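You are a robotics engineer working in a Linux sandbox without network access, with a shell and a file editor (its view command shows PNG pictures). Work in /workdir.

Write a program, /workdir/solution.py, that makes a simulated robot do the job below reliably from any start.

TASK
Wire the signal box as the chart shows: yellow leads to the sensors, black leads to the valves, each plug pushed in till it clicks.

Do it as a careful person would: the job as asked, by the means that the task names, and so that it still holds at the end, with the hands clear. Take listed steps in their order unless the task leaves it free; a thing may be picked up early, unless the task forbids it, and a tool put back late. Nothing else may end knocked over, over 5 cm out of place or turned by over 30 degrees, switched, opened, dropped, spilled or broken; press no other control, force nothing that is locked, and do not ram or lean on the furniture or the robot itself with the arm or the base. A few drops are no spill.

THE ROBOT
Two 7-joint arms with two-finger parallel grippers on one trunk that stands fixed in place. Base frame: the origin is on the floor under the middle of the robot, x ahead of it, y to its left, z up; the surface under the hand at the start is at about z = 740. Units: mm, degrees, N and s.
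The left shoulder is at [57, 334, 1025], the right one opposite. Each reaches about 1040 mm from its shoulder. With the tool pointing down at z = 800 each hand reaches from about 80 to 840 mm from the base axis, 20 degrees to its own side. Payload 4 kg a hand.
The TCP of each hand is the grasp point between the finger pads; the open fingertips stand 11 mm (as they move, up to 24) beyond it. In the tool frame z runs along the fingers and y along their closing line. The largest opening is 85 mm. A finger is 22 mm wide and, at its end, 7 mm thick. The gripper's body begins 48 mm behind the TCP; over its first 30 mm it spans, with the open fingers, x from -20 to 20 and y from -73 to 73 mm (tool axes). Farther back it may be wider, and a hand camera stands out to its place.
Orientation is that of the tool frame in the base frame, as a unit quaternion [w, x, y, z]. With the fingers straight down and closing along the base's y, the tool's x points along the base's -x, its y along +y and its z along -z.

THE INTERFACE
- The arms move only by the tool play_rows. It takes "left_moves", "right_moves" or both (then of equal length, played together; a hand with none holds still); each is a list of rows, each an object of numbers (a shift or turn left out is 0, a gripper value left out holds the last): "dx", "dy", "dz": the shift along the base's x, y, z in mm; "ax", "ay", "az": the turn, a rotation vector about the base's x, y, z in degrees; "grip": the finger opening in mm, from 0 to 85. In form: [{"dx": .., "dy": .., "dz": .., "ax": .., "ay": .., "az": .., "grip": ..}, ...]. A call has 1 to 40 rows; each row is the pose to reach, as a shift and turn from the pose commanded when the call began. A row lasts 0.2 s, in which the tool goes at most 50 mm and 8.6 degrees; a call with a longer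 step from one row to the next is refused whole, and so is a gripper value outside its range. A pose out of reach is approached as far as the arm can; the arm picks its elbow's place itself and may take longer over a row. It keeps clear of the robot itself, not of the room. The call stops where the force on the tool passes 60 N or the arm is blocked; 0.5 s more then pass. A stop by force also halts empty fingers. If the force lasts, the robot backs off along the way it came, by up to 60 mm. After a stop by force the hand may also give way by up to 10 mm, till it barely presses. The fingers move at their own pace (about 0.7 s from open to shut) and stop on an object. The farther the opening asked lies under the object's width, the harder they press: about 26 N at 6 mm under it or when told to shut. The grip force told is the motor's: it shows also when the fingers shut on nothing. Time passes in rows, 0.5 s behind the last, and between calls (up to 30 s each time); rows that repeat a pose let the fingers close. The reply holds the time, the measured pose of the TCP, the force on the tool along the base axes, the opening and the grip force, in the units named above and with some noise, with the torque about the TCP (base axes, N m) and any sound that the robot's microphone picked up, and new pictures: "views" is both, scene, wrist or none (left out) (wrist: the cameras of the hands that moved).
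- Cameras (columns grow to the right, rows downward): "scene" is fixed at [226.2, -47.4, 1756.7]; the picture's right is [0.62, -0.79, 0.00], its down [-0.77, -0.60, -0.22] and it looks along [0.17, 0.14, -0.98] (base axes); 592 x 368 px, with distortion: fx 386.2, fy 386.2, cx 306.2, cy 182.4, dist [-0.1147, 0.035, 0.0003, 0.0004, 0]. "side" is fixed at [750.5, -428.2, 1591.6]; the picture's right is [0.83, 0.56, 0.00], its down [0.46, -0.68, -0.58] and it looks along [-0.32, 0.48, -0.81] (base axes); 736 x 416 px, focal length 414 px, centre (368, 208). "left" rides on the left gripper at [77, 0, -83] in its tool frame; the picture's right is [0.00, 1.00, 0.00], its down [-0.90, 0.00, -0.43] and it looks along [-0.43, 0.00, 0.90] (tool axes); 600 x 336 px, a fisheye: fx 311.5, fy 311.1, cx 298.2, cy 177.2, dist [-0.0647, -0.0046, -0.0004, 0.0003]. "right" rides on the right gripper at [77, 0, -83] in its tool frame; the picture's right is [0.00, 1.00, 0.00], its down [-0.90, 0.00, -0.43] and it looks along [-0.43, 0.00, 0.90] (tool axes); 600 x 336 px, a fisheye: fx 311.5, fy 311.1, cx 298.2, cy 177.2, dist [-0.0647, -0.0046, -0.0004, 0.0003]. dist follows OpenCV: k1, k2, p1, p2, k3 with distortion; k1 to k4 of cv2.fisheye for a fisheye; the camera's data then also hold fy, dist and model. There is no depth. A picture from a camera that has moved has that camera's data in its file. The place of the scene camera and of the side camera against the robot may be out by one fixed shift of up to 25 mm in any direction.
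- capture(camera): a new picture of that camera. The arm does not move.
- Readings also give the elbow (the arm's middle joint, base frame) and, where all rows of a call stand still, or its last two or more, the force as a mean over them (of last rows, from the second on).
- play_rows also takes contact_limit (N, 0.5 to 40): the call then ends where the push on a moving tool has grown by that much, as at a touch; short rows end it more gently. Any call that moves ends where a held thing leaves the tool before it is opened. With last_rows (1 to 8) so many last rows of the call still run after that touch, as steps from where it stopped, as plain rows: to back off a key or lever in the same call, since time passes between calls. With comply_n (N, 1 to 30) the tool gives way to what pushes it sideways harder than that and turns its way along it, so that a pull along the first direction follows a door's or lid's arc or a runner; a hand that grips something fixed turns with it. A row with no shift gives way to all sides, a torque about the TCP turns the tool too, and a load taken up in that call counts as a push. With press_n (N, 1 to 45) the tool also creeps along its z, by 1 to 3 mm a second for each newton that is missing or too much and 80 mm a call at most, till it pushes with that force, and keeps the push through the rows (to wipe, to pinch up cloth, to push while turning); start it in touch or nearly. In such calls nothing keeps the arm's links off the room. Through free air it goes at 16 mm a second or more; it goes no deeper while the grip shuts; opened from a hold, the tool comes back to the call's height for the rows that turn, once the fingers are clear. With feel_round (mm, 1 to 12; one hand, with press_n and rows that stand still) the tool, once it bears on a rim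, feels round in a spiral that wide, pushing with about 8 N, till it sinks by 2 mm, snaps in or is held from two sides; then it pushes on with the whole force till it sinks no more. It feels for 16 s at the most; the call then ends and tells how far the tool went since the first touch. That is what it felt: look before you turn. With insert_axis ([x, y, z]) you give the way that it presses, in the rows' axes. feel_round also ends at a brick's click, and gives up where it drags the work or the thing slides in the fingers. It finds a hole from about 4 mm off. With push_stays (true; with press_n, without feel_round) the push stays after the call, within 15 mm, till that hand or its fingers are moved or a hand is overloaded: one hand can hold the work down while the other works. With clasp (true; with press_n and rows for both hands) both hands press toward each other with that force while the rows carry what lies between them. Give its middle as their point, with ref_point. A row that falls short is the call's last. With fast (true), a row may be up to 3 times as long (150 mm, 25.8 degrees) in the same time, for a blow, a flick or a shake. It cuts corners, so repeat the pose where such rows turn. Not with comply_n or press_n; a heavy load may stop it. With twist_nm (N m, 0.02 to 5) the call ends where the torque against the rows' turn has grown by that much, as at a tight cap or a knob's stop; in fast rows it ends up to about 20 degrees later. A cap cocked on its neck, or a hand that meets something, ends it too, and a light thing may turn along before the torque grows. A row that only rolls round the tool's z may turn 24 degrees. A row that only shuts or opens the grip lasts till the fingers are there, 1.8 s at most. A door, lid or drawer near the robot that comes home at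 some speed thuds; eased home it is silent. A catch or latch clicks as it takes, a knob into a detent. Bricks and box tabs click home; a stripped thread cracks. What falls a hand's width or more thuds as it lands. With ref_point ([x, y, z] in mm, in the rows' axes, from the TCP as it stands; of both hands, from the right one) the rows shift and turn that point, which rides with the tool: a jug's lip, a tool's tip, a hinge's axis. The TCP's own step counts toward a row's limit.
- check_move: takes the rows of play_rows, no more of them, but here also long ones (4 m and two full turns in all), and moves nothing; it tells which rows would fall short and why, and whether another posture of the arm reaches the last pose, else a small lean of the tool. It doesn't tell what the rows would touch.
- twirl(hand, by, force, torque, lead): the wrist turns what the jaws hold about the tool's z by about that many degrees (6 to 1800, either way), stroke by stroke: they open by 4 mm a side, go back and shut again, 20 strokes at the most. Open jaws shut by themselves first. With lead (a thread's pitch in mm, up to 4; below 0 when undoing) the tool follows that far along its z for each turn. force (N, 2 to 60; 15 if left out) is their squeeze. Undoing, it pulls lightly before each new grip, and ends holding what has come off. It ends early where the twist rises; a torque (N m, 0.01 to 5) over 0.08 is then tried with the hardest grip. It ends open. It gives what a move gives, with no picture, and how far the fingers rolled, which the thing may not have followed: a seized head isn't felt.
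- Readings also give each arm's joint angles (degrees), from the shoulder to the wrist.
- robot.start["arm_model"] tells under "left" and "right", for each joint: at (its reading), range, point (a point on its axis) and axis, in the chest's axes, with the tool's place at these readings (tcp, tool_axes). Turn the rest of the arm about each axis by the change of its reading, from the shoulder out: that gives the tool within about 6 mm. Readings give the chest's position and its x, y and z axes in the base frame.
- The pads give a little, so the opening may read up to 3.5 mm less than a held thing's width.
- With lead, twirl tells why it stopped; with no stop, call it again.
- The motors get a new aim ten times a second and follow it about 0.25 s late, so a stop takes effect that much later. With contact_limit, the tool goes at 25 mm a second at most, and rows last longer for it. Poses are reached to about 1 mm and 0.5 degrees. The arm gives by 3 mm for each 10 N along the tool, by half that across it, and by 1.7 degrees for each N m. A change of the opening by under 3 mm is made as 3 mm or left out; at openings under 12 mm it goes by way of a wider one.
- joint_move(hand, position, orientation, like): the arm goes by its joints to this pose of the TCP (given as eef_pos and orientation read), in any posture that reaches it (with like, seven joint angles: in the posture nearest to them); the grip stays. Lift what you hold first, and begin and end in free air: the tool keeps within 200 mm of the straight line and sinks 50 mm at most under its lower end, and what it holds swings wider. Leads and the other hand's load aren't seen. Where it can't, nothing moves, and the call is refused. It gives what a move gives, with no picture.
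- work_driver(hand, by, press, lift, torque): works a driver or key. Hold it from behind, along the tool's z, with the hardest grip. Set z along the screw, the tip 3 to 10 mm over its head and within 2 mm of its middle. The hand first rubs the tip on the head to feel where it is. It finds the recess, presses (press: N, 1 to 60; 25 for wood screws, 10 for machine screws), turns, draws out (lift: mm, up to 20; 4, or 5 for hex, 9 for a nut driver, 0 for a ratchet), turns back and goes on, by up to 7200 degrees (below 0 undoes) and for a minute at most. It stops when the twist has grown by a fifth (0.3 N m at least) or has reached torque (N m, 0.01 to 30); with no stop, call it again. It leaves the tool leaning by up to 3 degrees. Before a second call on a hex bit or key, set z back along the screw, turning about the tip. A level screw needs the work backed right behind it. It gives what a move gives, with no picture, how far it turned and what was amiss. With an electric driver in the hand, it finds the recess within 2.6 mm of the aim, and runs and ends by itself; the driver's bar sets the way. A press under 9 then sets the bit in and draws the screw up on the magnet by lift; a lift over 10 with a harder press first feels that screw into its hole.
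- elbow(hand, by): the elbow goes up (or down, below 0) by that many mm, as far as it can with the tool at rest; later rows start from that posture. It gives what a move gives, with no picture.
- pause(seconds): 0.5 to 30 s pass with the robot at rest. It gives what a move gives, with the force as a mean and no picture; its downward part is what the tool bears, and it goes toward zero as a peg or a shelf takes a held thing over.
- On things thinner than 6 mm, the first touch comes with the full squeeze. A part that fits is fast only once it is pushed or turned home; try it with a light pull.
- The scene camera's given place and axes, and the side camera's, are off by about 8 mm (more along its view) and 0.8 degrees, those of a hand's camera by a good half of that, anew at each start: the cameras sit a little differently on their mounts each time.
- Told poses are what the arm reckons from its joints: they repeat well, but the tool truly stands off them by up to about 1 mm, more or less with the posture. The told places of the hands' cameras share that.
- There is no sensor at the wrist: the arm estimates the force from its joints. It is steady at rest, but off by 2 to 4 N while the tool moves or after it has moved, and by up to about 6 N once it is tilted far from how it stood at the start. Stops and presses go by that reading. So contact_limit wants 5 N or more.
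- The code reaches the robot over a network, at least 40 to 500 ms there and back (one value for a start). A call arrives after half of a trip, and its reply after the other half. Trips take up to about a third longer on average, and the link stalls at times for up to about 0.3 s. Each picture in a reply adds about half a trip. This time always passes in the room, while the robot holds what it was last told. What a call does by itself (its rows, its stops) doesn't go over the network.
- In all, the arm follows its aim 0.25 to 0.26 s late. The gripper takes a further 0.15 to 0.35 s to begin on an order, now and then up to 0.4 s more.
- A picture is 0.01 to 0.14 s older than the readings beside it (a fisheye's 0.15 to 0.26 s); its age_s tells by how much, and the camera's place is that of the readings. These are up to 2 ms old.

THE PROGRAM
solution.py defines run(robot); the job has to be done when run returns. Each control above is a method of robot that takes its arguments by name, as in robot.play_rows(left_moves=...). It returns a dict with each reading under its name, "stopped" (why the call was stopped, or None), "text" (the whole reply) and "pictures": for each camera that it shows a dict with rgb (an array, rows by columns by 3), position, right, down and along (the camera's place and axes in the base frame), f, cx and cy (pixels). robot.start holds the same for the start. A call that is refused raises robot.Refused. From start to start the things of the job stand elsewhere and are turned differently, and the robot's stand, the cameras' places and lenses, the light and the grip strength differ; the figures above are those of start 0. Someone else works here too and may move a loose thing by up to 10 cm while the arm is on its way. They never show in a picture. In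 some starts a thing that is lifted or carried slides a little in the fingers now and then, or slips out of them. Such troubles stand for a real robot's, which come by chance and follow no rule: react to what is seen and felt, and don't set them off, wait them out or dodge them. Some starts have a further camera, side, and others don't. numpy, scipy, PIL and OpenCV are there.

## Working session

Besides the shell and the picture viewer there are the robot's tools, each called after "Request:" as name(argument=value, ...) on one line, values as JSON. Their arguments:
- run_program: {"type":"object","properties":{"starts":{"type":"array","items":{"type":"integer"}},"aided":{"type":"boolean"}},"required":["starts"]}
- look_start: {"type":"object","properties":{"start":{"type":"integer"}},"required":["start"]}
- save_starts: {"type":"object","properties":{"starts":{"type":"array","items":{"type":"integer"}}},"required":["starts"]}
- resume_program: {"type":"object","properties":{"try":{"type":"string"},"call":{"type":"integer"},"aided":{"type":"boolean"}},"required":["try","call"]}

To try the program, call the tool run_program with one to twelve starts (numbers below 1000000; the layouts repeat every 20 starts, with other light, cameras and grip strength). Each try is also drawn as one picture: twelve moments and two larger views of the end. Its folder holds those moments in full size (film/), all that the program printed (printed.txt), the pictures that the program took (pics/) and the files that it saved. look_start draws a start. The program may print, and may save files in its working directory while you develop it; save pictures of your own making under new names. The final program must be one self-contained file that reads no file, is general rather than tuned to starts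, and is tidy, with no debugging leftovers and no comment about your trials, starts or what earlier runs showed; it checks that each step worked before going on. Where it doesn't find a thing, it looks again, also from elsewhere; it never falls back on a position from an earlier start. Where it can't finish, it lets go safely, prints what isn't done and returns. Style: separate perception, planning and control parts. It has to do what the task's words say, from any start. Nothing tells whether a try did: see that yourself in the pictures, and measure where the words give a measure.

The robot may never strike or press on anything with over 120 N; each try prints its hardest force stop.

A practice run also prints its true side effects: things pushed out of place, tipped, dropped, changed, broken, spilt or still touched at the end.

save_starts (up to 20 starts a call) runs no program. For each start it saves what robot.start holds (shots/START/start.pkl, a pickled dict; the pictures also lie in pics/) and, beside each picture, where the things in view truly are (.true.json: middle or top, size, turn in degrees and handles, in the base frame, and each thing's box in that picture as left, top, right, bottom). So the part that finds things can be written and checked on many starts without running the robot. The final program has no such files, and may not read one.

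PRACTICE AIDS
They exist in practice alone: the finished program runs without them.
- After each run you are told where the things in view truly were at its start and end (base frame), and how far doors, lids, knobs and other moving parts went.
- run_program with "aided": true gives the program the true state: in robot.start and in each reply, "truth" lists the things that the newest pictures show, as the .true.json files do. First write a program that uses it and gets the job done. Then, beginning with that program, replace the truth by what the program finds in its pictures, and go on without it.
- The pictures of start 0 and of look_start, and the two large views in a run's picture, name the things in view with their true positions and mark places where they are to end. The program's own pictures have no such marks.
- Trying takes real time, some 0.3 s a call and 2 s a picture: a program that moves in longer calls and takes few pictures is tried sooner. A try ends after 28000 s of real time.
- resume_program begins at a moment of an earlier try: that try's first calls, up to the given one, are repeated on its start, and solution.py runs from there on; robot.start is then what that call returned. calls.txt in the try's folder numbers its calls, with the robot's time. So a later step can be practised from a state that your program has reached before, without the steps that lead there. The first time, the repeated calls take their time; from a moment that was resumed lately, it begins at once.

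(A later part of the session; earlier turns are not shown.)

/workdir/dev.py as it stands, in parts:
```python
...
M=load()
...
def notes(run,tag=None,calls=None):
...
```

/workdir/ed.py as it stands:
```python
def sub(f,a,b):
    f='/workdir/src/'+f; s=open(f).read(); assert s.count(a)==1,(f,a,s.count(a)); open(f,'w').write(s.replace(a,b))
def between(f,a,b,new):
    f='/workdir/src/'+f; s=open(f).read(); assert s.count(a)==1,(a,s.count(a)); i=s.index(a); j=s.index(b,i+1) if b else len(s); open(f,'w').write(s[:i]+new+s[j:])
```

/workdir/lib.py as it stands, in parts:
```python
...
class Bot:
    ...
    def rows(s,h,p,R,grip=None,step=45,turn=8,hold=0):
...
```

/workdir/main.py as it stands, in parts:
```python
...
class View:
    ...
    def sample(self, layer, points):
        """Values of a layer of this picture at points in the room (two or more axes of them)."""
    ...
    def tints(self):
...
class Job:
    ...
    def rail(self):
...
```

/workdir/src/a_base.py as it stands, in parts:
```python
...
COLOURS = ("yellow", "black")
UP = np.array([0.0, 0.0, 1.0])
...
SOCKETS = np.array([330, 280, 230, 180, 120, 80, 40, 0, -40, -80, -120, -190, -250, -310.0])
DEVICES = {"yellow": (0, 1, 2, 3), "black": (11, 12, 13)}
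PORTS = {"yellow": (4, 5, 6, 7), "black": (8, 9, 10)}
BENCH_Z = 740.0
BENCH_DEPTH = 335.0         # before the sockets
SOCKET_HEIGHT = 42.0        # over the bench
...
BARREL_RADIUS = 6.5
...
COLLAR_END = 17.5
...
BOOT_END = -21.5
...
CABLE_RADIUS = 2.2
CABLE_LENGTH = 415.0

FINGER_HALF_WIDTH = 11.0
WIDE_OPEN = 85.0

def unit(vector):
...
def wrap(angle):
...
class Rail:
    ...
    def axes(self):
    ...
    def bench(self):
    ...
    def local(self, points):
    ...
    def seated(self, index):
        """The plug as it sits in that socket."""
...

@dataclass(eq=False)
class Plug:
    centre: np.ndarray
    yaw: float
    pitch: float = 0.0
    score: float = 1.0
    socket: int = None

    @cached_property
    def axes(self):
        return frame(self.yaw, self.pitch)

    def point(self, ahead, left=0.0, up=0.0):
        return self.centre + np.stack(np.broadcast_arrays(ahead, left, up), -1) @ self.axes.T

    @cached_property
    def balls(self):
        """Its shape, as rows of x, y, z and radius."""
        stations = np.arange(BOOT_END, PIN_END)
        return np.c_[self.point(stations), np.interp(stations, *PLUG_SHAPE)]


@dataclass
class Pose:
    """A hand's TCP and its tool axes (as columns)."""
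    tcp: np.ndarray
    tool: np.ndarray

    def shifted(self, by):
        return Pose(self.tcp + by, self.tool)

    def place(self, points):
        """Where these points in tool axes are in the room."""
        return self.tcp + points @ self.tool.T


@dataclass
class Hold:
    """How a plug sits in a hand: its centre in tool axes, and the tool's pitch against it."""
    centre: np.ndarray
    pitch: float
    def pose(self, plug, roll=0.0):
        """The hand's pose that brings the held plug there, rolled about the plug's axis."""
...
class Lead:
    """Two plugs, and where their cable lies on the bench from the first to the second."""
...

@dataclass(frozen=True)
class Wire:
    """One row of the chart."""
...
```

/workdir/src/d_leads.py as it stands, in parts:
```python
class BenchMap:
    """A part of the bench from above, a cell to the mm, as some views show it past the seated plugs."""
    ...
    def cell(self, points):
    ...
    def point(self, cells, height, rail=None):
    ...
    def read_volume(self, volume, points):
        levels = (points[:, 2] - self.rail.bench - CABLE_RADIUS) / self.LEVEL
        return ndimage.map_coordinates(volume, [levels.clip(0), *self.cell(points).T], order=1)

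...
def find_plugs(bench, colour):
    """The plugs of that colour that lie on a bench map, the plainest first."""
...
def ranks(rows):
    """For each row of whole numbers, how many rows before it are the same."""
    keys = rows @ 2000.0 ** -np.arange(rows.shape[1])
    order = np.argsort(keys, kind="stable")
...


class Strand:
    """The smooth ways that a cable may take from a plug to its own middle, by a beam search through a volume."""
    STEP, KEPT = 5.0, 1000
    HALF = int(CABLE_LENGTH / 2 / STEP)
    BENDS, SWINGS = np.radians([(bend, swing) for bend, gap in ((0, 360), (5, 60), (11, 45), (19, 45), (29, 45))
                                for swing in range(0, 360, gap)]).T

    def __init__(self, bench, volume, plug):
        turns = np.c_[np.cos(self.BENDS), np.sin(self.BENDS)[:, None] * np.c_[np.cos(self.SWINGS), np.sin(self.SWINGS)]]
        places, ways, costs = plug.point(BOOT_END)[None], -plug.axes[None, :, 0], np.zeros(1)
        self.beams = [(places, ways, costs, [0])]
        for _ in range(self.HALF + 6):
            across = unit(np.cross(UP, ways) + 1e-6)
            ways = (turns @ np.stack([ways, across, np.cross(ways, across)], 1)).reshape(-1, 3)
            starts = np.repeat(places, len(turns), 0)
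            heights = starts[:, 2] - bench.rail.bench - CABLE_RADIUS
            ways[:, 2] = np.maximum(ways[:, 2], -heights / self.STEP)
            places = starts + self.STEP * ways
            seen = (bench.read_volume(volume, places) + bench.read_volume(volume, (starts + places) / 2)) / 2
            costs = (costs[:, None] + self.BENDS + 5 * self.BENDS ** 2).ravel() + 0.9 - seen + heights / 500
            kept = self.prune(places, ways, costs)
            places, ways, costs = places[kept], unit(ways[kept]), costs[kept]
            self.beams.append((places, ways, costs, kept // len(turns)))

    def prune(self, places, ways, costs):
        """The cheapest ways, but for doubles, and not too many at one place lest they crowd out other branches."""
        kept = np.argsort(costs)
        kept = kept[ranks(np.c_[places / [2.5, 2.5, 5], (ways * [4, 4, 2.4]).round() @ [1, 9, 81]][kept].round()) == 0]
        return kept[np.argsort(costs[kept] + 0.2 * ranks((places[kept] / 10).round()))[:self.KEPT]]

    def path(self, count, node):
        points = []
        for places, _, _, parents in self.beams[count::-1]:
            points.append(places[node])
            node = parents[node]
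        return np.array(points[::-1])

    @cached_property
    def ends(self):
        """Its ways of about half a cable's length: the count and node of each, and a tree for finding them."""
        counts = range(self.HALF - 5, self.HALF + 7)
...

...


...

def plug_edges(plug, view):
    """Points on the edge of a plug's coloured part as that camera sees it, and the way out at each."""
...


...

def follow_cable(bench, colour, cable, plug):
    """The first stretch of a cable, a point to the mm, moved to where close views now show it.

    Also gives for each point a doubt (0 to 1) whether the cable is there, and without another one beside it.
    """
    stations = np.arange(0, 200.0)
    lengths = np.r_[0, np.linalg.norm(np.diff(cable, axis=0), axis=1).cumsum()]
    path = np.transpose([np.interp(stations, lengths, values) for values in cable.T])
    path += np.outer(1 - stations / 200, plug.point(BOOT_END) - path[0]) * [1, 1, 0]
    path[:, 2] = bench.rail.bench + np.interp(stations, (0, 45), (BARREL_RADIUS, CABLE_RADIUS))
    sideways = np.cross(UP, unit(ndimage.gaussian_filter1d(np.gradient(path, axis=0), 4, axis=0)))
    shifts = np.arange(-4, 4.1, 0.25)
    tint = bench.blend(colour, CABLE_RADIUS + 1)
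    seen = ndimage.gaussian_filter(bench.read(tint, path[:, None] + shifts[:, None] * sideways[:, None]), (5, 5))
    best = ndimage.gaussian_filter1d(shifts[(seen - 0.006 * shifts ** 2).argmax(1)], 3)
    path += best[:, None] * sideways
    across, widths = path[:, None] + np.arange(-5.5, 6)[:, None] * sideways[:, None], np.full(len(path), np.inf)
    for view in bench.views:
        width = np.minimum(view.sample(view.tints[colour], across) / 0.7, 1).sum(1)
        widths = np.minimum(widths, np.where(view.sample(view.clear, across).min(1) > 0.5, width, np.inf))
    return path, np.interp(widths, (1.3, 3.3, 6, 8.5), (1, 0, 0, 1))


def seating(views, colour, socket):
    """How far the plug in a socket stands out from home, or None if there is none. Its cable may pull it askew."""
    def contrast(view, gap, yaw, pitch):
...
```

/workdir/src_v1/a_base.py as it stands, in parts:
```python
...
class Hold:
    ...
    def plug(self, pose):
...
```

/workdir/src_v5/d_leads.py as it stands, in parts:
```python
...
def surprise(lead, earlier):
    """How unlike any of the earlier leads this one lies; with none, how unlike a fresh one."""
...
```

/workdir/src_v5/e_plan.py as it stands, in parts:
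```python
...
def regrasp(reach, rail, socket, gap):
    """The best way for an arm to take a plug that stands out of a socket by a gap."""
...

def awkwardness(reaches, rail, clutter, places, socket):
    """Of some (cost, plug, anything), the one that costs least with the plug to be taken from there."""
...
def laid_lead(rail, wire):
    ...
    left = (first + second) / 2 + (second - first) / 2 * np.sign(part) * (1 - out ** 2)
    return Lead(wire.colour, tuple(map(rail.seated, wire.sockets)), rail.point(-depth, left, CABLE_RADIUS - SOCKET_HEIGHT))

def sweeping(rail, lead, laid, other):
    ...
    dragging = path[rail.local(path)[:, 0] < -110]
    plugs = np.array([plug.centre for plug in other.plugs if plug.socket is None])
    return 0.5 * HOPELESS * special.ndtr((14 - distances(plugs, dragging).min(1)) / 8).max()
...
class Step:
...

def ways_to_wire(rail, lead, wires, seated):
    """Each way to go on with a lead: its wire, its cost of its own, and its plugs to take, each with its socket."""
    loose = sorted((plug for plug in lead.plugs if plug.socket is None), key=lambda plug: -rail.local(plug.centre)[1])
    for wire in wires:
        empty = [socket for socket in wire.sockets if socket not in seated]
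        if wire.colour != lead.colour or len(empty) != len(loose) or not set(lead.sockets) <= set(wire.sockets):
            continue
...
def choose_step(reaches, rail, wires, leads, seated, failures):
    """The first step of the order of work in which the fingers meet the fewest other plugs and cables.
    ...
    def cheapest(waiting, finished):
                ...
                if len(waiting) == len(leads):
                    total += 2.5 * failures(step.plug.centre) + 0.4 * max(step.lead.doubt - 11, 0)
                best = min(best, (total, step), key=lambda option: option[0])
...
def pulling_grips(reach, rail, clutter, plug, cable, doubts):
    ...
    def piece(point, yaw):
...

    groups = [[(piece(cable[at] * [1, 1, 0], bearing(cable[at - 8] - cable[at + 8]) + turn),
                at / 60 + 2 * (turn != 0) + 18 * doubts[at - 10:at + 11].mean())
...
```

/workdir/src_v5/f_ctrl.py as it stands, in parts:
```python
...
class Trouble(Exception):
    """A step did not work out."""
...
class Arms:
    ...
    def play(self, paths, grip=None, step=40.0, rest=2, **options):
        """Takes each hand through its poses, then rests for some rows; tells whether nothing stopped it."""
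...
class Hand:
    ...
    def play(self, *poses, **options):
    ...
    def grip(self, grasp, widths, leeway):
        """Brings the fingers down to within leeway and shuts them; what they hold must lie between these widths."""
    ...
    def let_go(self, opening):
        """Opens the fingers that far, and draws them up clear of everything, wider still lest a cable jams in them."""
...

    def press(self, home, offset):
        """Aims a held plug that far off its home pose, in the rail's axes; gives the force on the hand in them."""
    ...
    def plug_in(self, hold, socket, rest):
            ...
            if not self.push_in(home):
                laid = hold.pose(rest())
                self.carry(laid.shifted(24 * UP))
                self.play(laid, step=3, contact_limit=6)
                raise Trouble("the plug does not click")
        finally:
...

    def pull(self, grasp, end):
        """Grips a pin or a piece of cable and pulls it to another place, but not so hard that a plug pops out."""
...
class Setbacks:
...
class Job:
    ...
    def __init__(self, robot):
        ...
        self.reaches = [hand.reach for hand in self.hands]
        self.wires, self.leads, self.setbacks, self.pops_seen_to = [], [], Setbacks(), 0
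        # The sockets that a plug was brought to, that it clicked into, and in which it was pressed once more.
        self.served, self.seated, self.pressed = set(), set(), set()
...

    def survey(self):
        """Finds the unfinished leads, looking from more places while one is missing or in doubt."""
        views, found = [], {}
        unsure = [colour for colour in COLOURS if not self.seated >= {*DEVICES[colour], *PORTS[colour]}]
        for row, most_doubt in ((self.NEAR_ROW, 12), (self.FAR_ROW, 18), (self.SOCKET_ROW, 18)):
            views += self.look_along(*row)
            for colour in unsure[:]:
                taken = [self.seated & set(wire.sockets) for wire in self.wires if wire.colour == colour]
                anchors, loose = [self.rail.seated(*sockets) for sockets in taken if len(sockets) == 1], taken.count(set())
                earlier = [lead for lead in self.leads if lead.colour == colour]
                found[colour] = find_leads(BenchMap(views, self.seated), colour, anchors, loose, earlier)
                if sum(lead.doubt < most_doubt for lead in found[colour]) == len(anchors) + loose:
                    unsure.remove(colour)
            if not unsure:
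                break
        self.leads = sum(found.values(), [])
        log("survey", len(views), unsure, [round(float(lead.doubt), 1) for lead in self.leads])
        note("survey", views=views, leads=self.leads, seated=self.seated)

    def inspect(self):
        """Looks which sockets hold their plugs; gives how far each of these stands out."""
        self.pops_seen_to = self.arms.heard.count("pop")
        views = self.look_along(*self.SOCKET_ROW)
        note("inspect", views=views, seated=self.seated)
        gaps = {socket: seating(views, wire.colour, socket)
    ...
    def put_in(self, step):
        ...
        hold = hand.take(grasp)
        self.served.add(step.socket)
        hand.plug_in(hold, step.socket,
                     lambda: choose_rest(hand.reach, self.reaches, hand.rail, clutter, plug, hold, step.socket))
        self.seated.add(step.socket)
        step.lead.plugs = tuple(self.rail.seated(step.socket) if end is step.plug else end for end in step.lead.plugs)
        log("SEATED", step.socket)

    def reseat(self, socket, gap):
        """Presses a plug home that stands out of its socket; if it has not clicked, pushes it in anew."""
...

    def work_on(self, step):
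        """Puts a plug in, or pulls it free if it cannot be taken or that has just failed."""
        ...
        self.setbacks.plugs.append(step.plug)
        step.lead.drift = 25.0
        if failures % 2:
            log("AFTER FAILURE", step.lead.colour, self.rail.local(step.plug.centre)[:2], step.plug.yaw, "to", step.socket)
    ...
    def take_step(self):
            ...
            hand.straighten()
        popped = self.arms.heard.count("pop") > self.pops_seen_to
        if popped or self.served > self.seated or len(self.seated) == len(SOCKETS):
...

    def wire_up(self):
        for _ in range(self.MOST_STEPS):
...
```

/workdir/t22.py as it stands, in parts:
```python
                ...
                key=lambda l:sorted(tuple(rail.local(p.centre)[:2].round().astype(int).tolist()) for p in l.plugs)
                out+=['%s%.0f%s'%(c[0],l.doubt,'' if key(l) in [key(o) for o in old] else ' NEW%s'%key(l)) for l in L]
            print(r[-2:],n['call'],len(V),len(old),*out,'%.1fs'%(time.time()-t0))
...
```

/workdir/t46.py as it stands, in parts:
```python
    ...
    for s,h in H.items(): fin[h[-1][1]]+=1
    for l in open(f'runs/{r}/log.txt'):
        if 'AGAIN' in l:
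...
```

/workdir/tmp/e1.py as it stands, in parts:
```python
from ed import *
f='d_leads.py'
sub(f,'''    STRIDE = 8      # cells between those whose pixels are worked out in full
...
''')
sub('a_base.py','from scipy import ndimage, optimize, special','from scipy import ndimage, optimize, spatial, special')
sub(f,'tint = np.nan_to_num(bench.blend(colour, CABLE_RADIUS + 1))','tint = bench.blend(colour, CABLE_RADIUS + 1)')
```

```bash
cd /workdir; cat > tmp/e2.py <<'E'
from ed import *
f='d_leads.py'
sub(f,'keys = rows @ 2000.0 ** -np.arange(rows.shape[1])','keys = rows @ 2000.0 ** np.arange(rows.shape[1])')
between(f,'class Strand:','def plug_edges','''class Strand:
    """The smooth ways that a cable may take from a plug to its own middle, by a beam search through a volume."""
    STEP, KEPT = 5.0, 1000
    HALF = int(CABLE_LENGTH / 2 / STEP)
    BENDS, SWINGS = np.radians([(bend, swing) for bend, gap in ((0, 360), (5, 60), (11, 45), (19, 60), (29, 60))
                                for swing in range(0, 360, gap)]).T
    TURNS = np.c_[np.cos(BENDS), np.sin(BENDS) * np.cos(SWINGS), np.sin(BENDS) * np.sin(SWINGS)]

    def __init__(self, bench, volume, plug):
        places, ways, costs = plug.point(BOOT_END)[None], -plug.axes[None, :, 0], np.zeros(1)
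        self.beams = [(places, ways, costs, [0])]
        for _ in range(self.HALF + 6):
            across = unit(np.cross(UP, ways) + 1e-6)
            ways = (self.TURNS @ np.stack([ways, across, np.cross(ways, across)], 1)).reshape(-1, 3)
            places = np.repeat(places, len(self.TURNS), 0)
            heights = places[:, 2] - bench.rail.bench - CABLE_RADIUS
            ways[:, 2] = np.maximum(ways[:, 2], -heights / self.STEP)
            places += self.STEP * ways
            costs = (costs[:, None] + self.BENDS + 5 * self.BENDS ** 2).ravel()
            costs += 1 - bench.read_volume(volume, places) + heights / 500
            kept = self.prune(places, ways, costs)
            places, ways, costs = places[kept], unit(ways[kept]), costs[kept]
            self.beams.append((places, ways, costs, kept // len(self.TURNS)))

    def prune(self, places, ways, costs):
        """The cheapest ways, but for doubles, and not too many at one place lest they crowd out other branches."""
        kept = np.argsort(costs)
        states = np.c_[places / [2.5, 2.5, 5], (ways * [4, 4, 2.4]).round() @ [1, 9, 81]].round()
        kept = kept[ranks(states[kept]) == 0]
        return kept[np.argsort(costs[kept] + 0.2 * ranks((places[kept] / 10).round()))[:self.KEPT]]

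    def path(self, count, node):
        points = []
        for places, _, _, parents in self.beams[count::-1]:
            points.append(places[node])
            node = parents[node]
        return np.array(points[::-1])

    @staticmethod
    def marks(places, ways, length, costs):
        """Points for the ends of ways, such that the square of a distance between two is a cost of joining them."""
        return np.c_[places / [3, 3, 4], 2.5 * ways, np.full(len(costs), length / 8), np.sqrt(costs)]

    @cached_property
    def ends(self):
        """Its ways of about half a cable's length: the count and node of each, and a tree of their marks."""
        beams = list(enumerate(self.beams))[self.HALF - 5:]
        marks = [self.marks(places, ways, count * self.STEP, costs) for count, (places, ways, costs, _) in beams]
        nodes = [(count, node) for count, beam in beams for node in range(len(beam[0]))]
        return nodes, spatial.KDTree(np.vstack(marks))

    def join(self, other):
        """The cost and the path of the best cable that two halves make; their best ways, if they do not meet."""
        (places, ways, costs, _), (nodes, tree) = self.beams[self.HALF], other.ends
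        wanted = self.marks(places, -ways, CABLE_LENGTH - self.HALF * self.STEP, 0 * costs)
        misfits, matches = tree.query(wanted, distance_upper_bound=7)
        totals = costs + misfits ** 2
        best = totals.argmin()
        if totals[best] > 55:
            return 55.0, np.vstack([self.path(self.HALF, 0), other.path(self.HALF, 0)[::-1]])
        return totals[best], np.vstack([self.path(self.HALF, best)[:-1], other.path(*nodes[matches[best]])[::-1]])


def possible_leads(bench, colour, plugs):
    """The lead that each two of these plugs would make. A plain cable has a doubt near 0, a lost one of 17."""
    volume, leads = bench.volume(colour), []
    strands = {plug: Strand(bench, volume, plug) for plug in plugs}
    for first, second in itertools.combinations(plugs, 2):
        cost, cable = strands[first].join(strands[second])
        leads.append(Lead(colour, (first, second), cable, cost - 18))
    return leads


''')
E
PYTHONPATH=. python tmp/e2.py; export OMP_NUM_THREADS=1 OPENBLAS_NUM_THREADS=1; python -m cProfile -s tottime t47.py | head -24 | cut -c1-140
```

```text
4.4s true [-2.4  0.7  6.4  8.4 13.4]
   0 [-0.5  0.1  0.5  0.8  1.5  1.5  2. ] [2.4 3.6 5.4] loss 3.05 6.04
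   0.2 [0.1 0.8 1.1 1.3 1.6 1.8 2. ] [2.3 3.5 7. ] loss 2.32 5.07
   0.4 [-0.4  0.5  0.7  0.8  1.2  1.2  1.6] [2.2 4.5 7.8] loss 2.87 5.26
         4949535 function calls (4914900 primitive calls) in 153.562 seconds

   Ordered by: internal time

   ncalls  tottime  percall  cumtime  percall filename:lineno(function)
    67912   30.372    0.000   30.372    0.000 {method 'argsort' of 'numpy.ndarray' objects}
     6264   27.938    0.004   27.938    0.004 {warpAffine}
    11280   18.748    0.002   18.748    0.002 {built-in method scipy.ndimage._nd_image.geometric_transform}
    11280   13.676    0.001   58.778    0.005 main.py:689(prune)
    22560    7.035    0.000    7.035    0.000 {method 'searchsorted' of 'numpy.ndarray' objects}
      240    6.202    0.026   96.524    0.402 main.py:673(__init__)
      720    6.178    0.009    6.223    0.009 _kdtree.py:363(query)
       35    5.192    0.148   43.037    1.230 main.py:563(volume)
    11280    3.054    0.000    5.605    0.000 main.py:529(cell)
    22560    3.002    0.000   35.975    0.002 main.py:658(ranks)
    20646    2.656    0.000    2.886    0.000 _index_tricks_impl.py:344(__getitem__)
    11744    2.575    0.000    2.575    0.000 main.py:123(local)
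    36842    2.410    0.000    2.410    0.000 {method 'reduce' of 'numpy.ufunc' objects}
    11385    2.205    0.000    2.205    0.000 {method 'repeat' of 'numpy.ndarray' objects}
     3642    1.960    0.001    3.998    0.001 t43.py:26(ov3)
```

```bash
cd /workdir; cat > tmp/e3.py <<'E'
from ed import *
f='d_leads.py'
sub(f,'def plug_edges(plug, view):','''def surprise(lead, earlier, seated):
    """How unlike any of the earlier leads this one lies; with none, how unlike a fresh one."""
    if not earlier:
        first, second = lead.plugs
        spacing = np.linalg.norm(first.centre - second.centre)
        return min(abs(spacing - 50) / 10 + abs(wrap(first.yaw - second.yaw)) / 20, 4)
    moves = [np.linalg.norm([new.centre - old.centre for new, old in zip(lead.plugs, plugs)], axis=1)
             / (HANDLED_DRIFT if other.handled or other.sockets - seated else USUAL_DRIFT)
             for other in earlier if other.sockets & seated == lead.sockets
             for plugs in (other.plugs, other.plugs[::-1])]
    return min([1.2 * np.log1p(move ** 2).sum() for move in moves] + [20.0 if lead.loose else 30.0])


def faintness(lead, plain):
    return sum(20 * max(plain - plug.score, 0) for plug in lead.loose)


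def find_pairings(bench, colour, seated, earlier):
    """The likeliest ways in which the plugs of a colour hang together, as far as they are seen; the best is first.

    Plain plugs and cables speak for a pairing, and so does little change since a likely one of the earlier ones.
    """
    @lru_cache(None)
    def overlap(first, second):
        return (spatial.distance_matrix(*(lead.cable * [1, 1, 0.5] for lead in (first, second))).min(1) < 3.3).sum() / 5

    def fits(lead, others):
        return (not any(plug in other.plugs for plug in lead.plugs for other in others)
                and sum(len(other.loose) for other in (lead, *others)) <= loose)

    sockets = sorted(seated & SOCKETS_OF[colour])
    loose = len(SOCKETS_OF[colour] - seated)
    candidates = find_plugs(bench, colour)[:loose + 6] if loose else []
    leads = possible_leads(bench, colour, [*map(bench.rail.seated, sockets), *candidates])
    gains = {lead: 40 - min(lead.doubt, LOST) - faintness(lead, 1.25) for lead in leads}
    found = []
    for old in earlier:
        surprises = {lead: surprise(lead, old.leads, seated) for lead in leads}
        pairings = [Pairing(frozenset(), old.history, old.looks / 2)]
        for lead in sorted(leads, key=lambda lead: surprises[lead] - gains[lead])[:30]:
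            pairings += [Pairing(part.leads | {lead}, part.history - surprises[lead],
                                 part.looks + gains[lead] - sum(overlap(lead, other) for other in part.leads))
                         for part in pairings if fits(lead, part.leads)]
        found += pairings
    best = {pairing.leads: pairing for pairing in sorted(found, key=lambda pairing: pairing.merit)}
    found = sorted(best.values(), key=lambda pairing: -pairing.merit)[:8]
    return [pairing for pairing in found if pairing.merit > found[0].merit - 20]


def likeliest_leads(pairings):
    """The leads of the best pairing; the doubt about each grows with faint plugs and with close rivals."""
    def doubt(lead):
        rival = max((pairing.merit for pairing in pairings if lead not in pairing.leads), default=-np.inf)
        return min(lead.doubt, LOST) + faintness(lead, 1.05) + max(rival + 8 - pairings[0].merit, 0)

    return [replace(lead, doubt=doubt(lead)) for lead in pairings[0].leads]


def plug_edges(plug, view):''')
sub(f,'''"""The lead that each two of these plugs would make. A plain cable has a doubt near 0, a lost one of 17."""''','''"""The lead that each two of these plugs would make."""''')
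between(f,'def follow_cable','def seating','''def follow_cable(bench, colour, cable, plug):
    """The first stretch of a cable, a point to the mm, moved to where close views now show it.

    Also gives for each point a doubt (0 to 1) whether the cable is there, and without another one beside it.
    """
    stations = np.arange(0, 200.0)
    lengths = np.r_[0, np.linalg.norm(np.diff(cable, axis=0), axis=1).cumsum()]
    path = np.transpose([np.interp(stations, lengths, values) for values in cable.T])
    path += np.outer(1 - stations / 200, plug.point(BOOT_END) - path[0]) * [1, 1, 0]
    lying = bench.rail.bench + np.interp(stations, (0, 45), (BARREL_RADIUS, CABLE_RADIUS))
    lift = ndimage.gaussian_filter1d(path[:, 2] - lying, 5)
    path[:, 2] = lying + lift * np.interp(lift, (3, 8), (0, 1))
    sideways = unit(np.cross(UP, ndimage.gaussian_filter1d(np.gradient(path, axis=0), 4, axis=0)) + 1e-9)
    shifts = np.arange(-4, 4.1, 0.25)
    seen = bench.read_volume(bench.volume(colour), path[:, None] + shifts[:, None] * sideways[:, None])
    best = shifts[(ndimage.gaussian_filter(seen, (5, 5)) - 0.006 * shifts ** 2).argmax(1)]
    path += ndimage.gaussian_filter1d(best, 3)[:, None] * sideways
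    across, widths = path[:, None] + np.arange(-5.5, 6)[:, None] * sideways[:, None], np.full(len(path), np.inf)
    for view in bench.views:
        width = np.minimum(view.sample(view.tints[colour], across) / 0.7, 1).sum(1)
        widths = np.minimum(widths, np.where(view.sample(view.clear, across).min(1) > 0.5, width, np.inf))
    return path, np.interp(widths, (1.3, 3.3, 6, 8.5), (1, 0, 0, 1))


''')
sub(f,'''        levels = (points[:, 2] - self.rail.bench - CABLE_RADIUS) / self.LEVEL
        return ndimage.map_coordinates(volume, [levels.clip(0), *self.cell(points).T], order=1)''','''        levels = (points[..., 2] - self.rail.bench - CABLE_RADIUS) / self.LEVEL
        return ndimage.map_coordinates(volume, [levels.clip(0), *np.moveaxis(self.cell(points), -1, 0)], order=1)''')
f='a_base.py'
sub(f,'''BENCH_Z = 740.0''','''SOCKETS_OF = {colour: {*DEVICES[colour], *PORTS[colour]} for colour in COLOURS}
BENCH_Z = 740.0''')
sub(f,'''CABLE_LENGTH = 415.0
''','''CABLE_LENGTH = 415.0
LOST = 17.0                 # the doubt about a cable that cannot be traced; that about a plain one is near 0
USUAL_DRIFT, HANDLED_DRIFT = 2.0, 25.0      # how far a lead's plugs are likely to move from one look to the next
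''')
between(f,'''@dataclass(eq=False)
class Lead:''','''@dataclass(frozen=True)''','''@dataclass(eq=False)
class Lead:
    """Two plugs, and the path of their cable from the first to the second."""
    colour: str
    plugs: tuple
    cable: np.ndarray
    doubt: float = 0.0
    handled: bool = False       # since it was seen

    def cable_from(self, plug):
        return self.cable if plug is self.plugs[0] else self.cable[::-1]

    @property
    def sockets(self):
        return {plug.socket for plug in self.plugs} - {None}

    @property
    def loose(self):
        return [plug for plug in self.plugs if plug.socket is None]

    def balls(self, but=None):
        """Its shape as in Plug.balls, but for one plug and the cable next to it."""
        cable = self.cable if but is None else self.cable_from(but)[10:]
        return np.vstack([np.c_[cable, np.full(len(cable), CABLE_RADIUS)],
                          *(plug.balls for plug in self.plugs if plug is not but)])


@dataclass
class Pairing:
    """Leads into which the plugs of a colour may be paired, and the merits of their history and of their looks."""
    leads: frozenset = frozenset()
    history: float = 0.0
    looks: float = 0.0

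    @property
    def merit(self):
        return self.history + self.looks


''')
f='e_plan.py'
sub(f,'''    return Lead(wire.colour, tuple(map(rail.seated, wire.sockets)), rail.point(-depth, left, CABLE_RADIUS - SOCKET_HEIGHT))''','''    away = np.hypot(depth - COLLAR_END, (second - first) / 2 * out ** 2)
    up = np.interp(away, (60, 200), (-CABLE_RADIUS, CABLE_RADIUS - SOCKET_HEIGHT))
    return Lead(wire.colour, tuple(map(rail.seated, wire.sockets)), rail.point(-depth, left, up))''')
sub(f,"plugs = np.array([plug.centre for plug in other.plugs if plug.socket is None])","plugs = np.array([plug.centre for plug in other.loose])")
sub(f,"loose = sorted((plug for plug in lead.plugs if plug.socket is None), key=lambda plug: -rail.local(plug.centre)[1])","loose = sorted(lead.loose, key=lambda plug: -rail.local(plug.centre)[1])")
sub(f,"not set(lead.sockets) <= set(wire.sockets)","not lead.sockets <= set(wire.sockets)")
sub(f,"max(step.lead.doubt - 11, 0)","max(step.lead.doubt - 4, 0)")
sub(f,'''def ways_to_wire(''','''def misplaced(leads, wires, seated):
    """The sockets of the leads that cannot come to be wired as the chart shows."""
    return [socket for lead in leads for socket in lead.sockets
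            if not any(seated & set(wire.sockets) == lead.sockets for wire in wires)]


def ways_to_wire(''')
sub(f,'''def awkwardness(''','''def before_socket(rail, socket):
    """Where a plug that has come out of a socket is laid down."""
    return Plug(rail.seated(socket).point(-55, 0, BARREL_RADIUS + 6 - SOCKET_HEIGHT), rail.yaw)


def awkwardness(''')
sub(f,'''    groups = [[(piece(cable[at] * [1, 1, 0], bearing''','''    groups = [[(piece(cable[at] - 8 * UP, bearing''')
f='f_ctrl.py'
sub(f,'''    def press(self, home, offset):''','''    def lay(self, pose):
        self.carry(pose.shifted(24 * UP))
        self.play(pose, step=3, contact_limit=6)

    def press(self, home, offset):''')
sub(f,'''                laid = hold.pose(rest())
                self.carry(laid.shifted(24 * UP))
                self.play(laid, step=3, contact_limit=6)
''','''                self.lay(hold.pose(rest()))
''')
sub(f,'''    def pull(self, grasp, end):''','''    def unplug(self, grasp, rest):
        """Grips a seated plug, draws it out and lays it down."""
        self.grip(grasp, self.BARREL_WIDTHS, leeway=3.4)
        try:
            self.play(self.aim.shifted(-24 * self.rail.axes[:, 0]), step=2.5)
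            self.lay(grasp.hold.pose(rest))
        finally:
            self.let_go(22)

    def pull(self, grasp, end):''')
sub(f,'''        self.wires, self.leads, self.setbacks, self.pops_seen_to = [], [], Setbacks(), 0
''','''        self.wires, self.setbacks, self.pops_seen_to = [], Setbacks(), 0
        self.pairings = {colour: [Pairing()] for colour in COLOURS}
''')
between(f,'    def survey(self):','    def inspect(self):','''    def survey(self):
        """Finds the leads, looking from more places while one is missing or in doubt."""
        views, earlier = [], dict(self.pairings)
        unsure = [colour for colour in COLOURS if SOCKETS_OF[colour] - self.seated or len(earlier[colour]) > 1]
        for row, most_doubt in ((self.NEAR_ROW, 5), (self.FAR_ROW, 11), (self.SOCKET_ROW, 11)):
            views += self.look_along(*row) if unsure else []
            for colour in unsure[:]:
                self.pairings[colour] = find_pairings(BenchMap(views, self.seated), colour, self.seated, earlier[colour])
                leads = likeliest_leads(self.pairings[colour])
                if sum(lead.doubt < most_doubt for lead in leads) == len(DEVICES[colour]):
                    unsure.remove(colour)
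        leads = [lead for colour in COLOURS for lead in likeliest_leads(self.pairings[colour])]
        log("survey", len(views), unsure, [round(float(lead.doubt)) for lead in leads], [[round(float(p[0].merit - q.merit)) for q in p[1:3]] for p in self.pairings.values()])
        if views: note("survey", views=views, leads=leads, seated=self.seated)
        return leads

    def handle(self, step, moved):
        """Notes for the next survey that a step's lead is touched, and where its plug is moved."""
        for pairing in self.pairings[step.lead.colour]:
            for lead in pairing.leads:
                if step.plug in lead.plugs:
                    lead.plugs, lead.handled = tuple(moved if end is step.plug else end for end in lead.plugs), True

''')
sub(f,'''        self.served.add(step.socket)
''','''        self.served.add(step.socket)
        self.handle(step, self.rail.seated(step.socket))
''')
sub(f,'''        step.lead.plugs = tuple(self.rail.seated(step.socket) if end is step.plug else end for end in step.lead.plugs)
''','')
between(f,'    def reseat(self','    def work_on','''    def hand_for(self, socket, gap):
        """The handier hand for a plug that stands out of a socket by a gap, and its grasp."""
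        hand, _ = self.handier(self.rail.socket(socket), lambda hand: regrasp(hand.reach, hand.rail, socket, gap).cost)
        return hand, regrasp(hand.reach, hand.rail, socket, gap)

    def reseat(self, socket, gap):
        """Presses a plug home that stands out of its socket; if it has not clicked, pushes it in anew."""
        hand, grasp = self.hand_for(socket, gap)
        log("AGAIN", socket, gap, hand.name)
        if socket in self.seated:
            self.pressed.add(socket)
            hand.press_home(grasp, gap)
        else:
            hand.plug_in(hand.take(grasp), socket, lambda: before_socket(hand.rail, socket))
            self.seated.add(socket)

    def unplug(self, socket):
        """Takes a plug out that has turned out to be on another lead than it seemed."""
        log("UNPLUG", socket)
        hand, grasp = self.hand_for(socket, 0.0)
        hand.unplug(grasp, before_socket(hand.rail, socket))
        self.inspect()

''')
sub(f,'''        step.lead.drift = 25.0
''','''        self.handle(step, step.plug)
''')
between(f,'        popped = self.arms.heard.count','    def wire_up','''        gaps, popped = {}, self.arms.heard.count("pop") > self.pops_seen_to
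        if popped or self.served > self.seated or len(self.seated) == len(SOCKETS):
            gaps = self.inspect()
        if self.served > self.seated:
            socket = min(self.served - self.seated)
            self.reseat(socket, gaps[socket])
            return False
        leads = self.survey()
        if wrong := misplaced(leads, self.wires, self.seated):
            self.unplug(min(wrong))
        elif len(self.seated) < len(SOCKETS):
            unfinished = [lead for lead in leads if lead.loose]
            step = choose_step(self.reaches, self.rail, self.wires, unfinished, self.seated, self.setbacks.failures)
            if step is None:
                raise Trouble("the other leads are not found")
            self.work_on(step)
        else:
            proud = [socket for socket in sorted(self.seated - self.pressed) if gaps[socket] > 0]
            for socket in proud:
                self.reseat(socket, gaps[socket])
            return not proud
        return False

''')
E
PYTHONPATH=. python tmp/e3.py; sh build.sh; grep -n "set(lead.sockets)\|\.drift\|self.leads" src/*.py
cat > t48.py <<'E'
# replay whole runs with the present pairing; compare with the recorded leads and re-plan the recorded grasps
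from dev import *
import time,os
cv2.setNumThreads(1); M.log=lambda *a:None
W=[M.Wire('yellow',s) for s in((0,5),(1,7),(2,4),(3,6))]+[M.Wire('black',s) for s in((9,11),(10,12),(8,13))]
os.makedirs('tmp/rp',exist_ok=True)
for r in sys.argv[1:]:
    r,*lim=r.split(':'); lim=int(lim[0]) if lim else 9999
    L=[l.split() for l in open(f'runs/{r}/log.txt') if l.split()[0].isdigit()]; PP={c:[M.Pairing()] for c in M.COLOURS}; last=None; keep=[]
    for n in notes(r,['survey']):
        if n['call']>lim: break
        V=n['views']; rail=V[0].rail; S=n['seated']; t0=time.time(); acts=[l for l in L if last is not None and last<=int(l[0])<n['call']]; last=n['call']
        for st in [a for a in acts if a[1] in('STEP','AFTER')]:
            txt=' '.join(st); pos=np.array(txt[txt.index('[')+1:txt.index(']')].split(),float); col='yellow' if 'yellow' in st else 'black'; sock=int(st[st.index('to')+1])
            ps=[p for q in PP[col] for l in q.leads for p in l.loose]; p=min(ps,key=lambda p:np.linalg.norm(rail.local(p.centre)[:2]-pos),default=None)
            took=any(a[1]=='SEATED' for a in acts)
            for q in PP[col]:
                for l in q.leads:
                    if p in l.plugs: l.plugs=tuple((rail.seated(sock) if took else p) if e is p else e for e in l.plugs); l.handled=True
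        out=[]; allleads=[]
        for c in M.COLOURS:
            if not(M.SOCKETS_OF[c]-S or len(PP[c])>1): continue
            old=PP[c]
            for nv,md in((4,5),(8,11),(12,11)):
                PP[c]=M.find_pairings(M.BenchMap(V[:nv],S),c,S,old); Ld=M.likeliest_leads(PP[c]); ok=sum(l.doubt<md for l in Ld)==len(M.DEVICES[c])
                if ok or nv>=len(V): break
            key=lambda l:np.array(sorted(rail.local(p.centre)[1::-1].tolist() for p in l.plugs))
            same=lambda l:any(min(abs(key(l)-k).max() for k in(key(o),key(o)[::-1]))<9 for o in n['leads'])
            out+=['| %s%d%s'%(c[0],nv,'' if ok else '?')]+['%s%.0f%s'%('' if l.loose else 'f',l.doubt,' NEW%s'%key(l).round().tolist() if l.loose and not same(l) else '') for l in Ld]+[[round(PP[c][0].merit-q.merit) for q in PP[c][1:3]]]
            if len(Ld)<len(M.DEVICES[c]): out+=['MISSING']
            if M.misplaced(Ld,W,S): out+=['MISPLACED',M.misplaced(Ld,W,S)]
            allleads+=Ld
        keep.append((n['call'],allleads)); print(r[9:],n['call'],len(V),*out,'%.0fs'%(time.time()-t0),flush=True)
    pickle.dump(keep,open(f'tmp/rp/{r}.pkl','wb'))
E
export OMP_NUM_THREADS=1 OPENBLAS_NUM_THREADS=1; python -c "import dev"; (python t48.py 017_start2005:500 > tmp/v0.txt 2>&1 &); python t48.py 017_start10004; sleep 30; cat tmp/v0.txt
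```

```text
10004 25 8 | y8? 15 6 5 10 [18, 18] | b8 -2 4 0 [12, 15] 18s
10004 47 8 | y8? 5 8 4 12 [10] | b8 -1 -1 4 [14, 20] 29s
10004 69 8 | y8 10 10 4 f3 [] | b8 -0 2 7 [16] 25s
10004 91 8 | y8? 0 f2 2 12 [] | b8 -1 6 1 [18] 32s
10004 113 8 | y8? 4 f2 12 f2 [] | b8 -2 5 1 [17] 32s
10004 137 12 | y12? 12 f1 f1 4 [] | b12? 4 -0 [13, 14] MISSING 55s
10004 158 8 | y8? f2 5 14 f3 [19] | b8 4 f3 4 [8, 10] 35s
10004 180 8 | y8 f3 11 6 f2 [] | b8 f3 0 3 [11] 32s
10004 202 8 | y8? f2 f3 f5 13 [] | b8 f4 3 4 [14] 31s
10004 226 8 | y8 f2 3 f5 f1 [] | b8 f6 2 4 [14] 40s
10004 247 8 | y8 2 f2 f2 f5 [] | b8 f8 4 3 [12] 28s
10004 269 8 | b8 f5 5 7 [13] 18s
10004 277 8 | b8 f2 2 0 [12] 18s
10004 295 8 | b8 3 7 f7 [4, 10] 17s
10004 303 8 | b8 1 5 f6 [6, 12] 15s
10004 319 4 | b4? -0 f6 -5 [11, 16] 7s
10004 343 12 | b8 f5 -0 NEW[[-312.0, -208.0], [-308.0, -194.0]] 8 NEW[[-272.0, -85.0], [-40.0, -18.0]] [15, 18] 18s
10004 371 12 | b12 f9 1 NEW[[-303.0, -209.0], [-300.0, -195.0]] f1 [] MISPLACED [8, 9] 29s
10004 392 8 | b8? f15 f2 4 NEW[[-344.0, -180.0], [-318.0, -204.0]] [] MISPLACED [8, 9] 17s
10004 414 8 | b8? f6 16 NEW[[-311.0, -184.0], [-190.0, -18.0]] f17 [15, 15] MISPLACED [11, 8, 9] 15s
2005 27 8 | y8 1 1 2 1 [9] | b4 0 2 -1 [] 15s
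2005 49 8 | y8 1 2 2 2 [11] | b4 -3 -0 2 [] 21s
2005 71 8 | y8 1 6 0 1 [10] | b4 0 -3 f4 [] 22s
2005 91 4 | y4? 6 3 1 3 [5] | b4? 0 f6 -1 [] 13s
2005 111 4 | y4? 5 -2 f-1 0 [19] | b4? -0 f6 -1 [] 14s
2005 134 4 | y4? 6 1 f-1 -2 [20] | b4? -1 f6 1 [] 15s
2005 154 4 | y4? f-1 f2 2 6 [] | b4? -1 1 f6 [] 16s
2005 174 4 | y4 4 4 f-0 f1 [] | b4 -2 f4 0 [] 14s
2005 198 4 | y4 4 f0 4 f-0 [] | b4? f-1 f6 0 [] 14s
2005 220 8 | y4 2 f-0 f-1 3 [] | b4 0 f5 f-1 [] 15s
2005 240 4 | y4 1 f0 2 f-1 [] | b4? f-1 f6 2 [] 15s
2005 264 12 | y4 -0 f-1 f-0 2 [] | b12? 13 f-1 -2 [16, 17] 33s
2005 289 12 | y4 f4 2 f1 f0 [] | b12? f-0 -1 17 [11, 11] 34s
2005 313 12 | y8 f1 f-1 -3 f4 [] | b12? 17 -3 f-0 [16, 16] 45s
2005 336 12 | y8 f5 f-1 f-2 -2 [] | b12? -3 f0 17 [18, 20] 42s
2005 359 12 | y4 f4 f-1 f-1 -3 [] | b12? 17 -0 f0 [17, 18] 35s
2005 379 12 | y4 -3 f4 f-3 f-0 [] | b12? -3 f0 17 [17, 19] 35s
2005 404 12 | b12? f-0 -2 17 [18, 19] 23s
2005 416 12 | b12? 14 f-0 -1 [16, 16] 24s
2005 428 12 | b12? f-0 -2 17 [10, 12] 27s
2005 452 12 | b12? f-1 -4 18 [15, 16] 30s
2005 476 12 | b12? f-1 f-1 19 [13, 15] 28s
```

```bash
cd /workdir && ls && wc -l src/*.py solution.py && cat build.sh && ls runs | tail -20
```

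```text
__pycache__
audit.py
build.sh
caltest.py
cl.py
cv.py
dev.py
ed.py
exp
griptest.py
ih.py
lib.py
main.py
meas.py
meas2.py
meas3.py
mk.sh
mkres.py
pairs.py
pf.py
pics
railtest.py
runs
shots
show.py
solution.py
src
src_v1
src_v2
src_v3
src_v4
src_v5
start0
summ.py
sv.py
t1.py
t10.py
t11.py
t12.py
t13.py
t14.py
t15.py
t16.py
t17.py
t18.py
t19.py
t2.py
t20.py
t21.py
t22.py
t23.py
t24.py
t25.py
t26.py
t27.py
t28.py
t29.py
t3.py
t30.py
t31.py
t32.py
t33.py
t34.py
t35.py
t36.py
t37.py
t38.py
t39.py
t4.py
t40.py
t41.py
t42.py
t43.py
t44.py
t45.py
t46.py
t47.py
t48.py
t5.py
t6.py
t7.py
t8.py
t9.py
tmp
tr3.py
tr4.py
up.py
   230 src/a_base.py
   211 src/b_view.py
    89 src/c_chart.py
   399 src/d_leads.py
   363 src/e_plan.py
   556 src/f_ctrl.py
    36 src/z_dev.py
  1884 solution.py
  3768 total
cd /workdir && cat src/[a-y]_*.py src/z_dev.py > solution.py && python -c "import solution"
016_start40
016_start41
016_start43
016_start44
016_start46
016_start47
016_start49
016_start53
017_start10004
017_start1002
017_start11013
017_start12007
017_start2005
017_start3008
017_start4010
017_start5011
017_start6012
017_start7014
017_start8015
017_start9017
```

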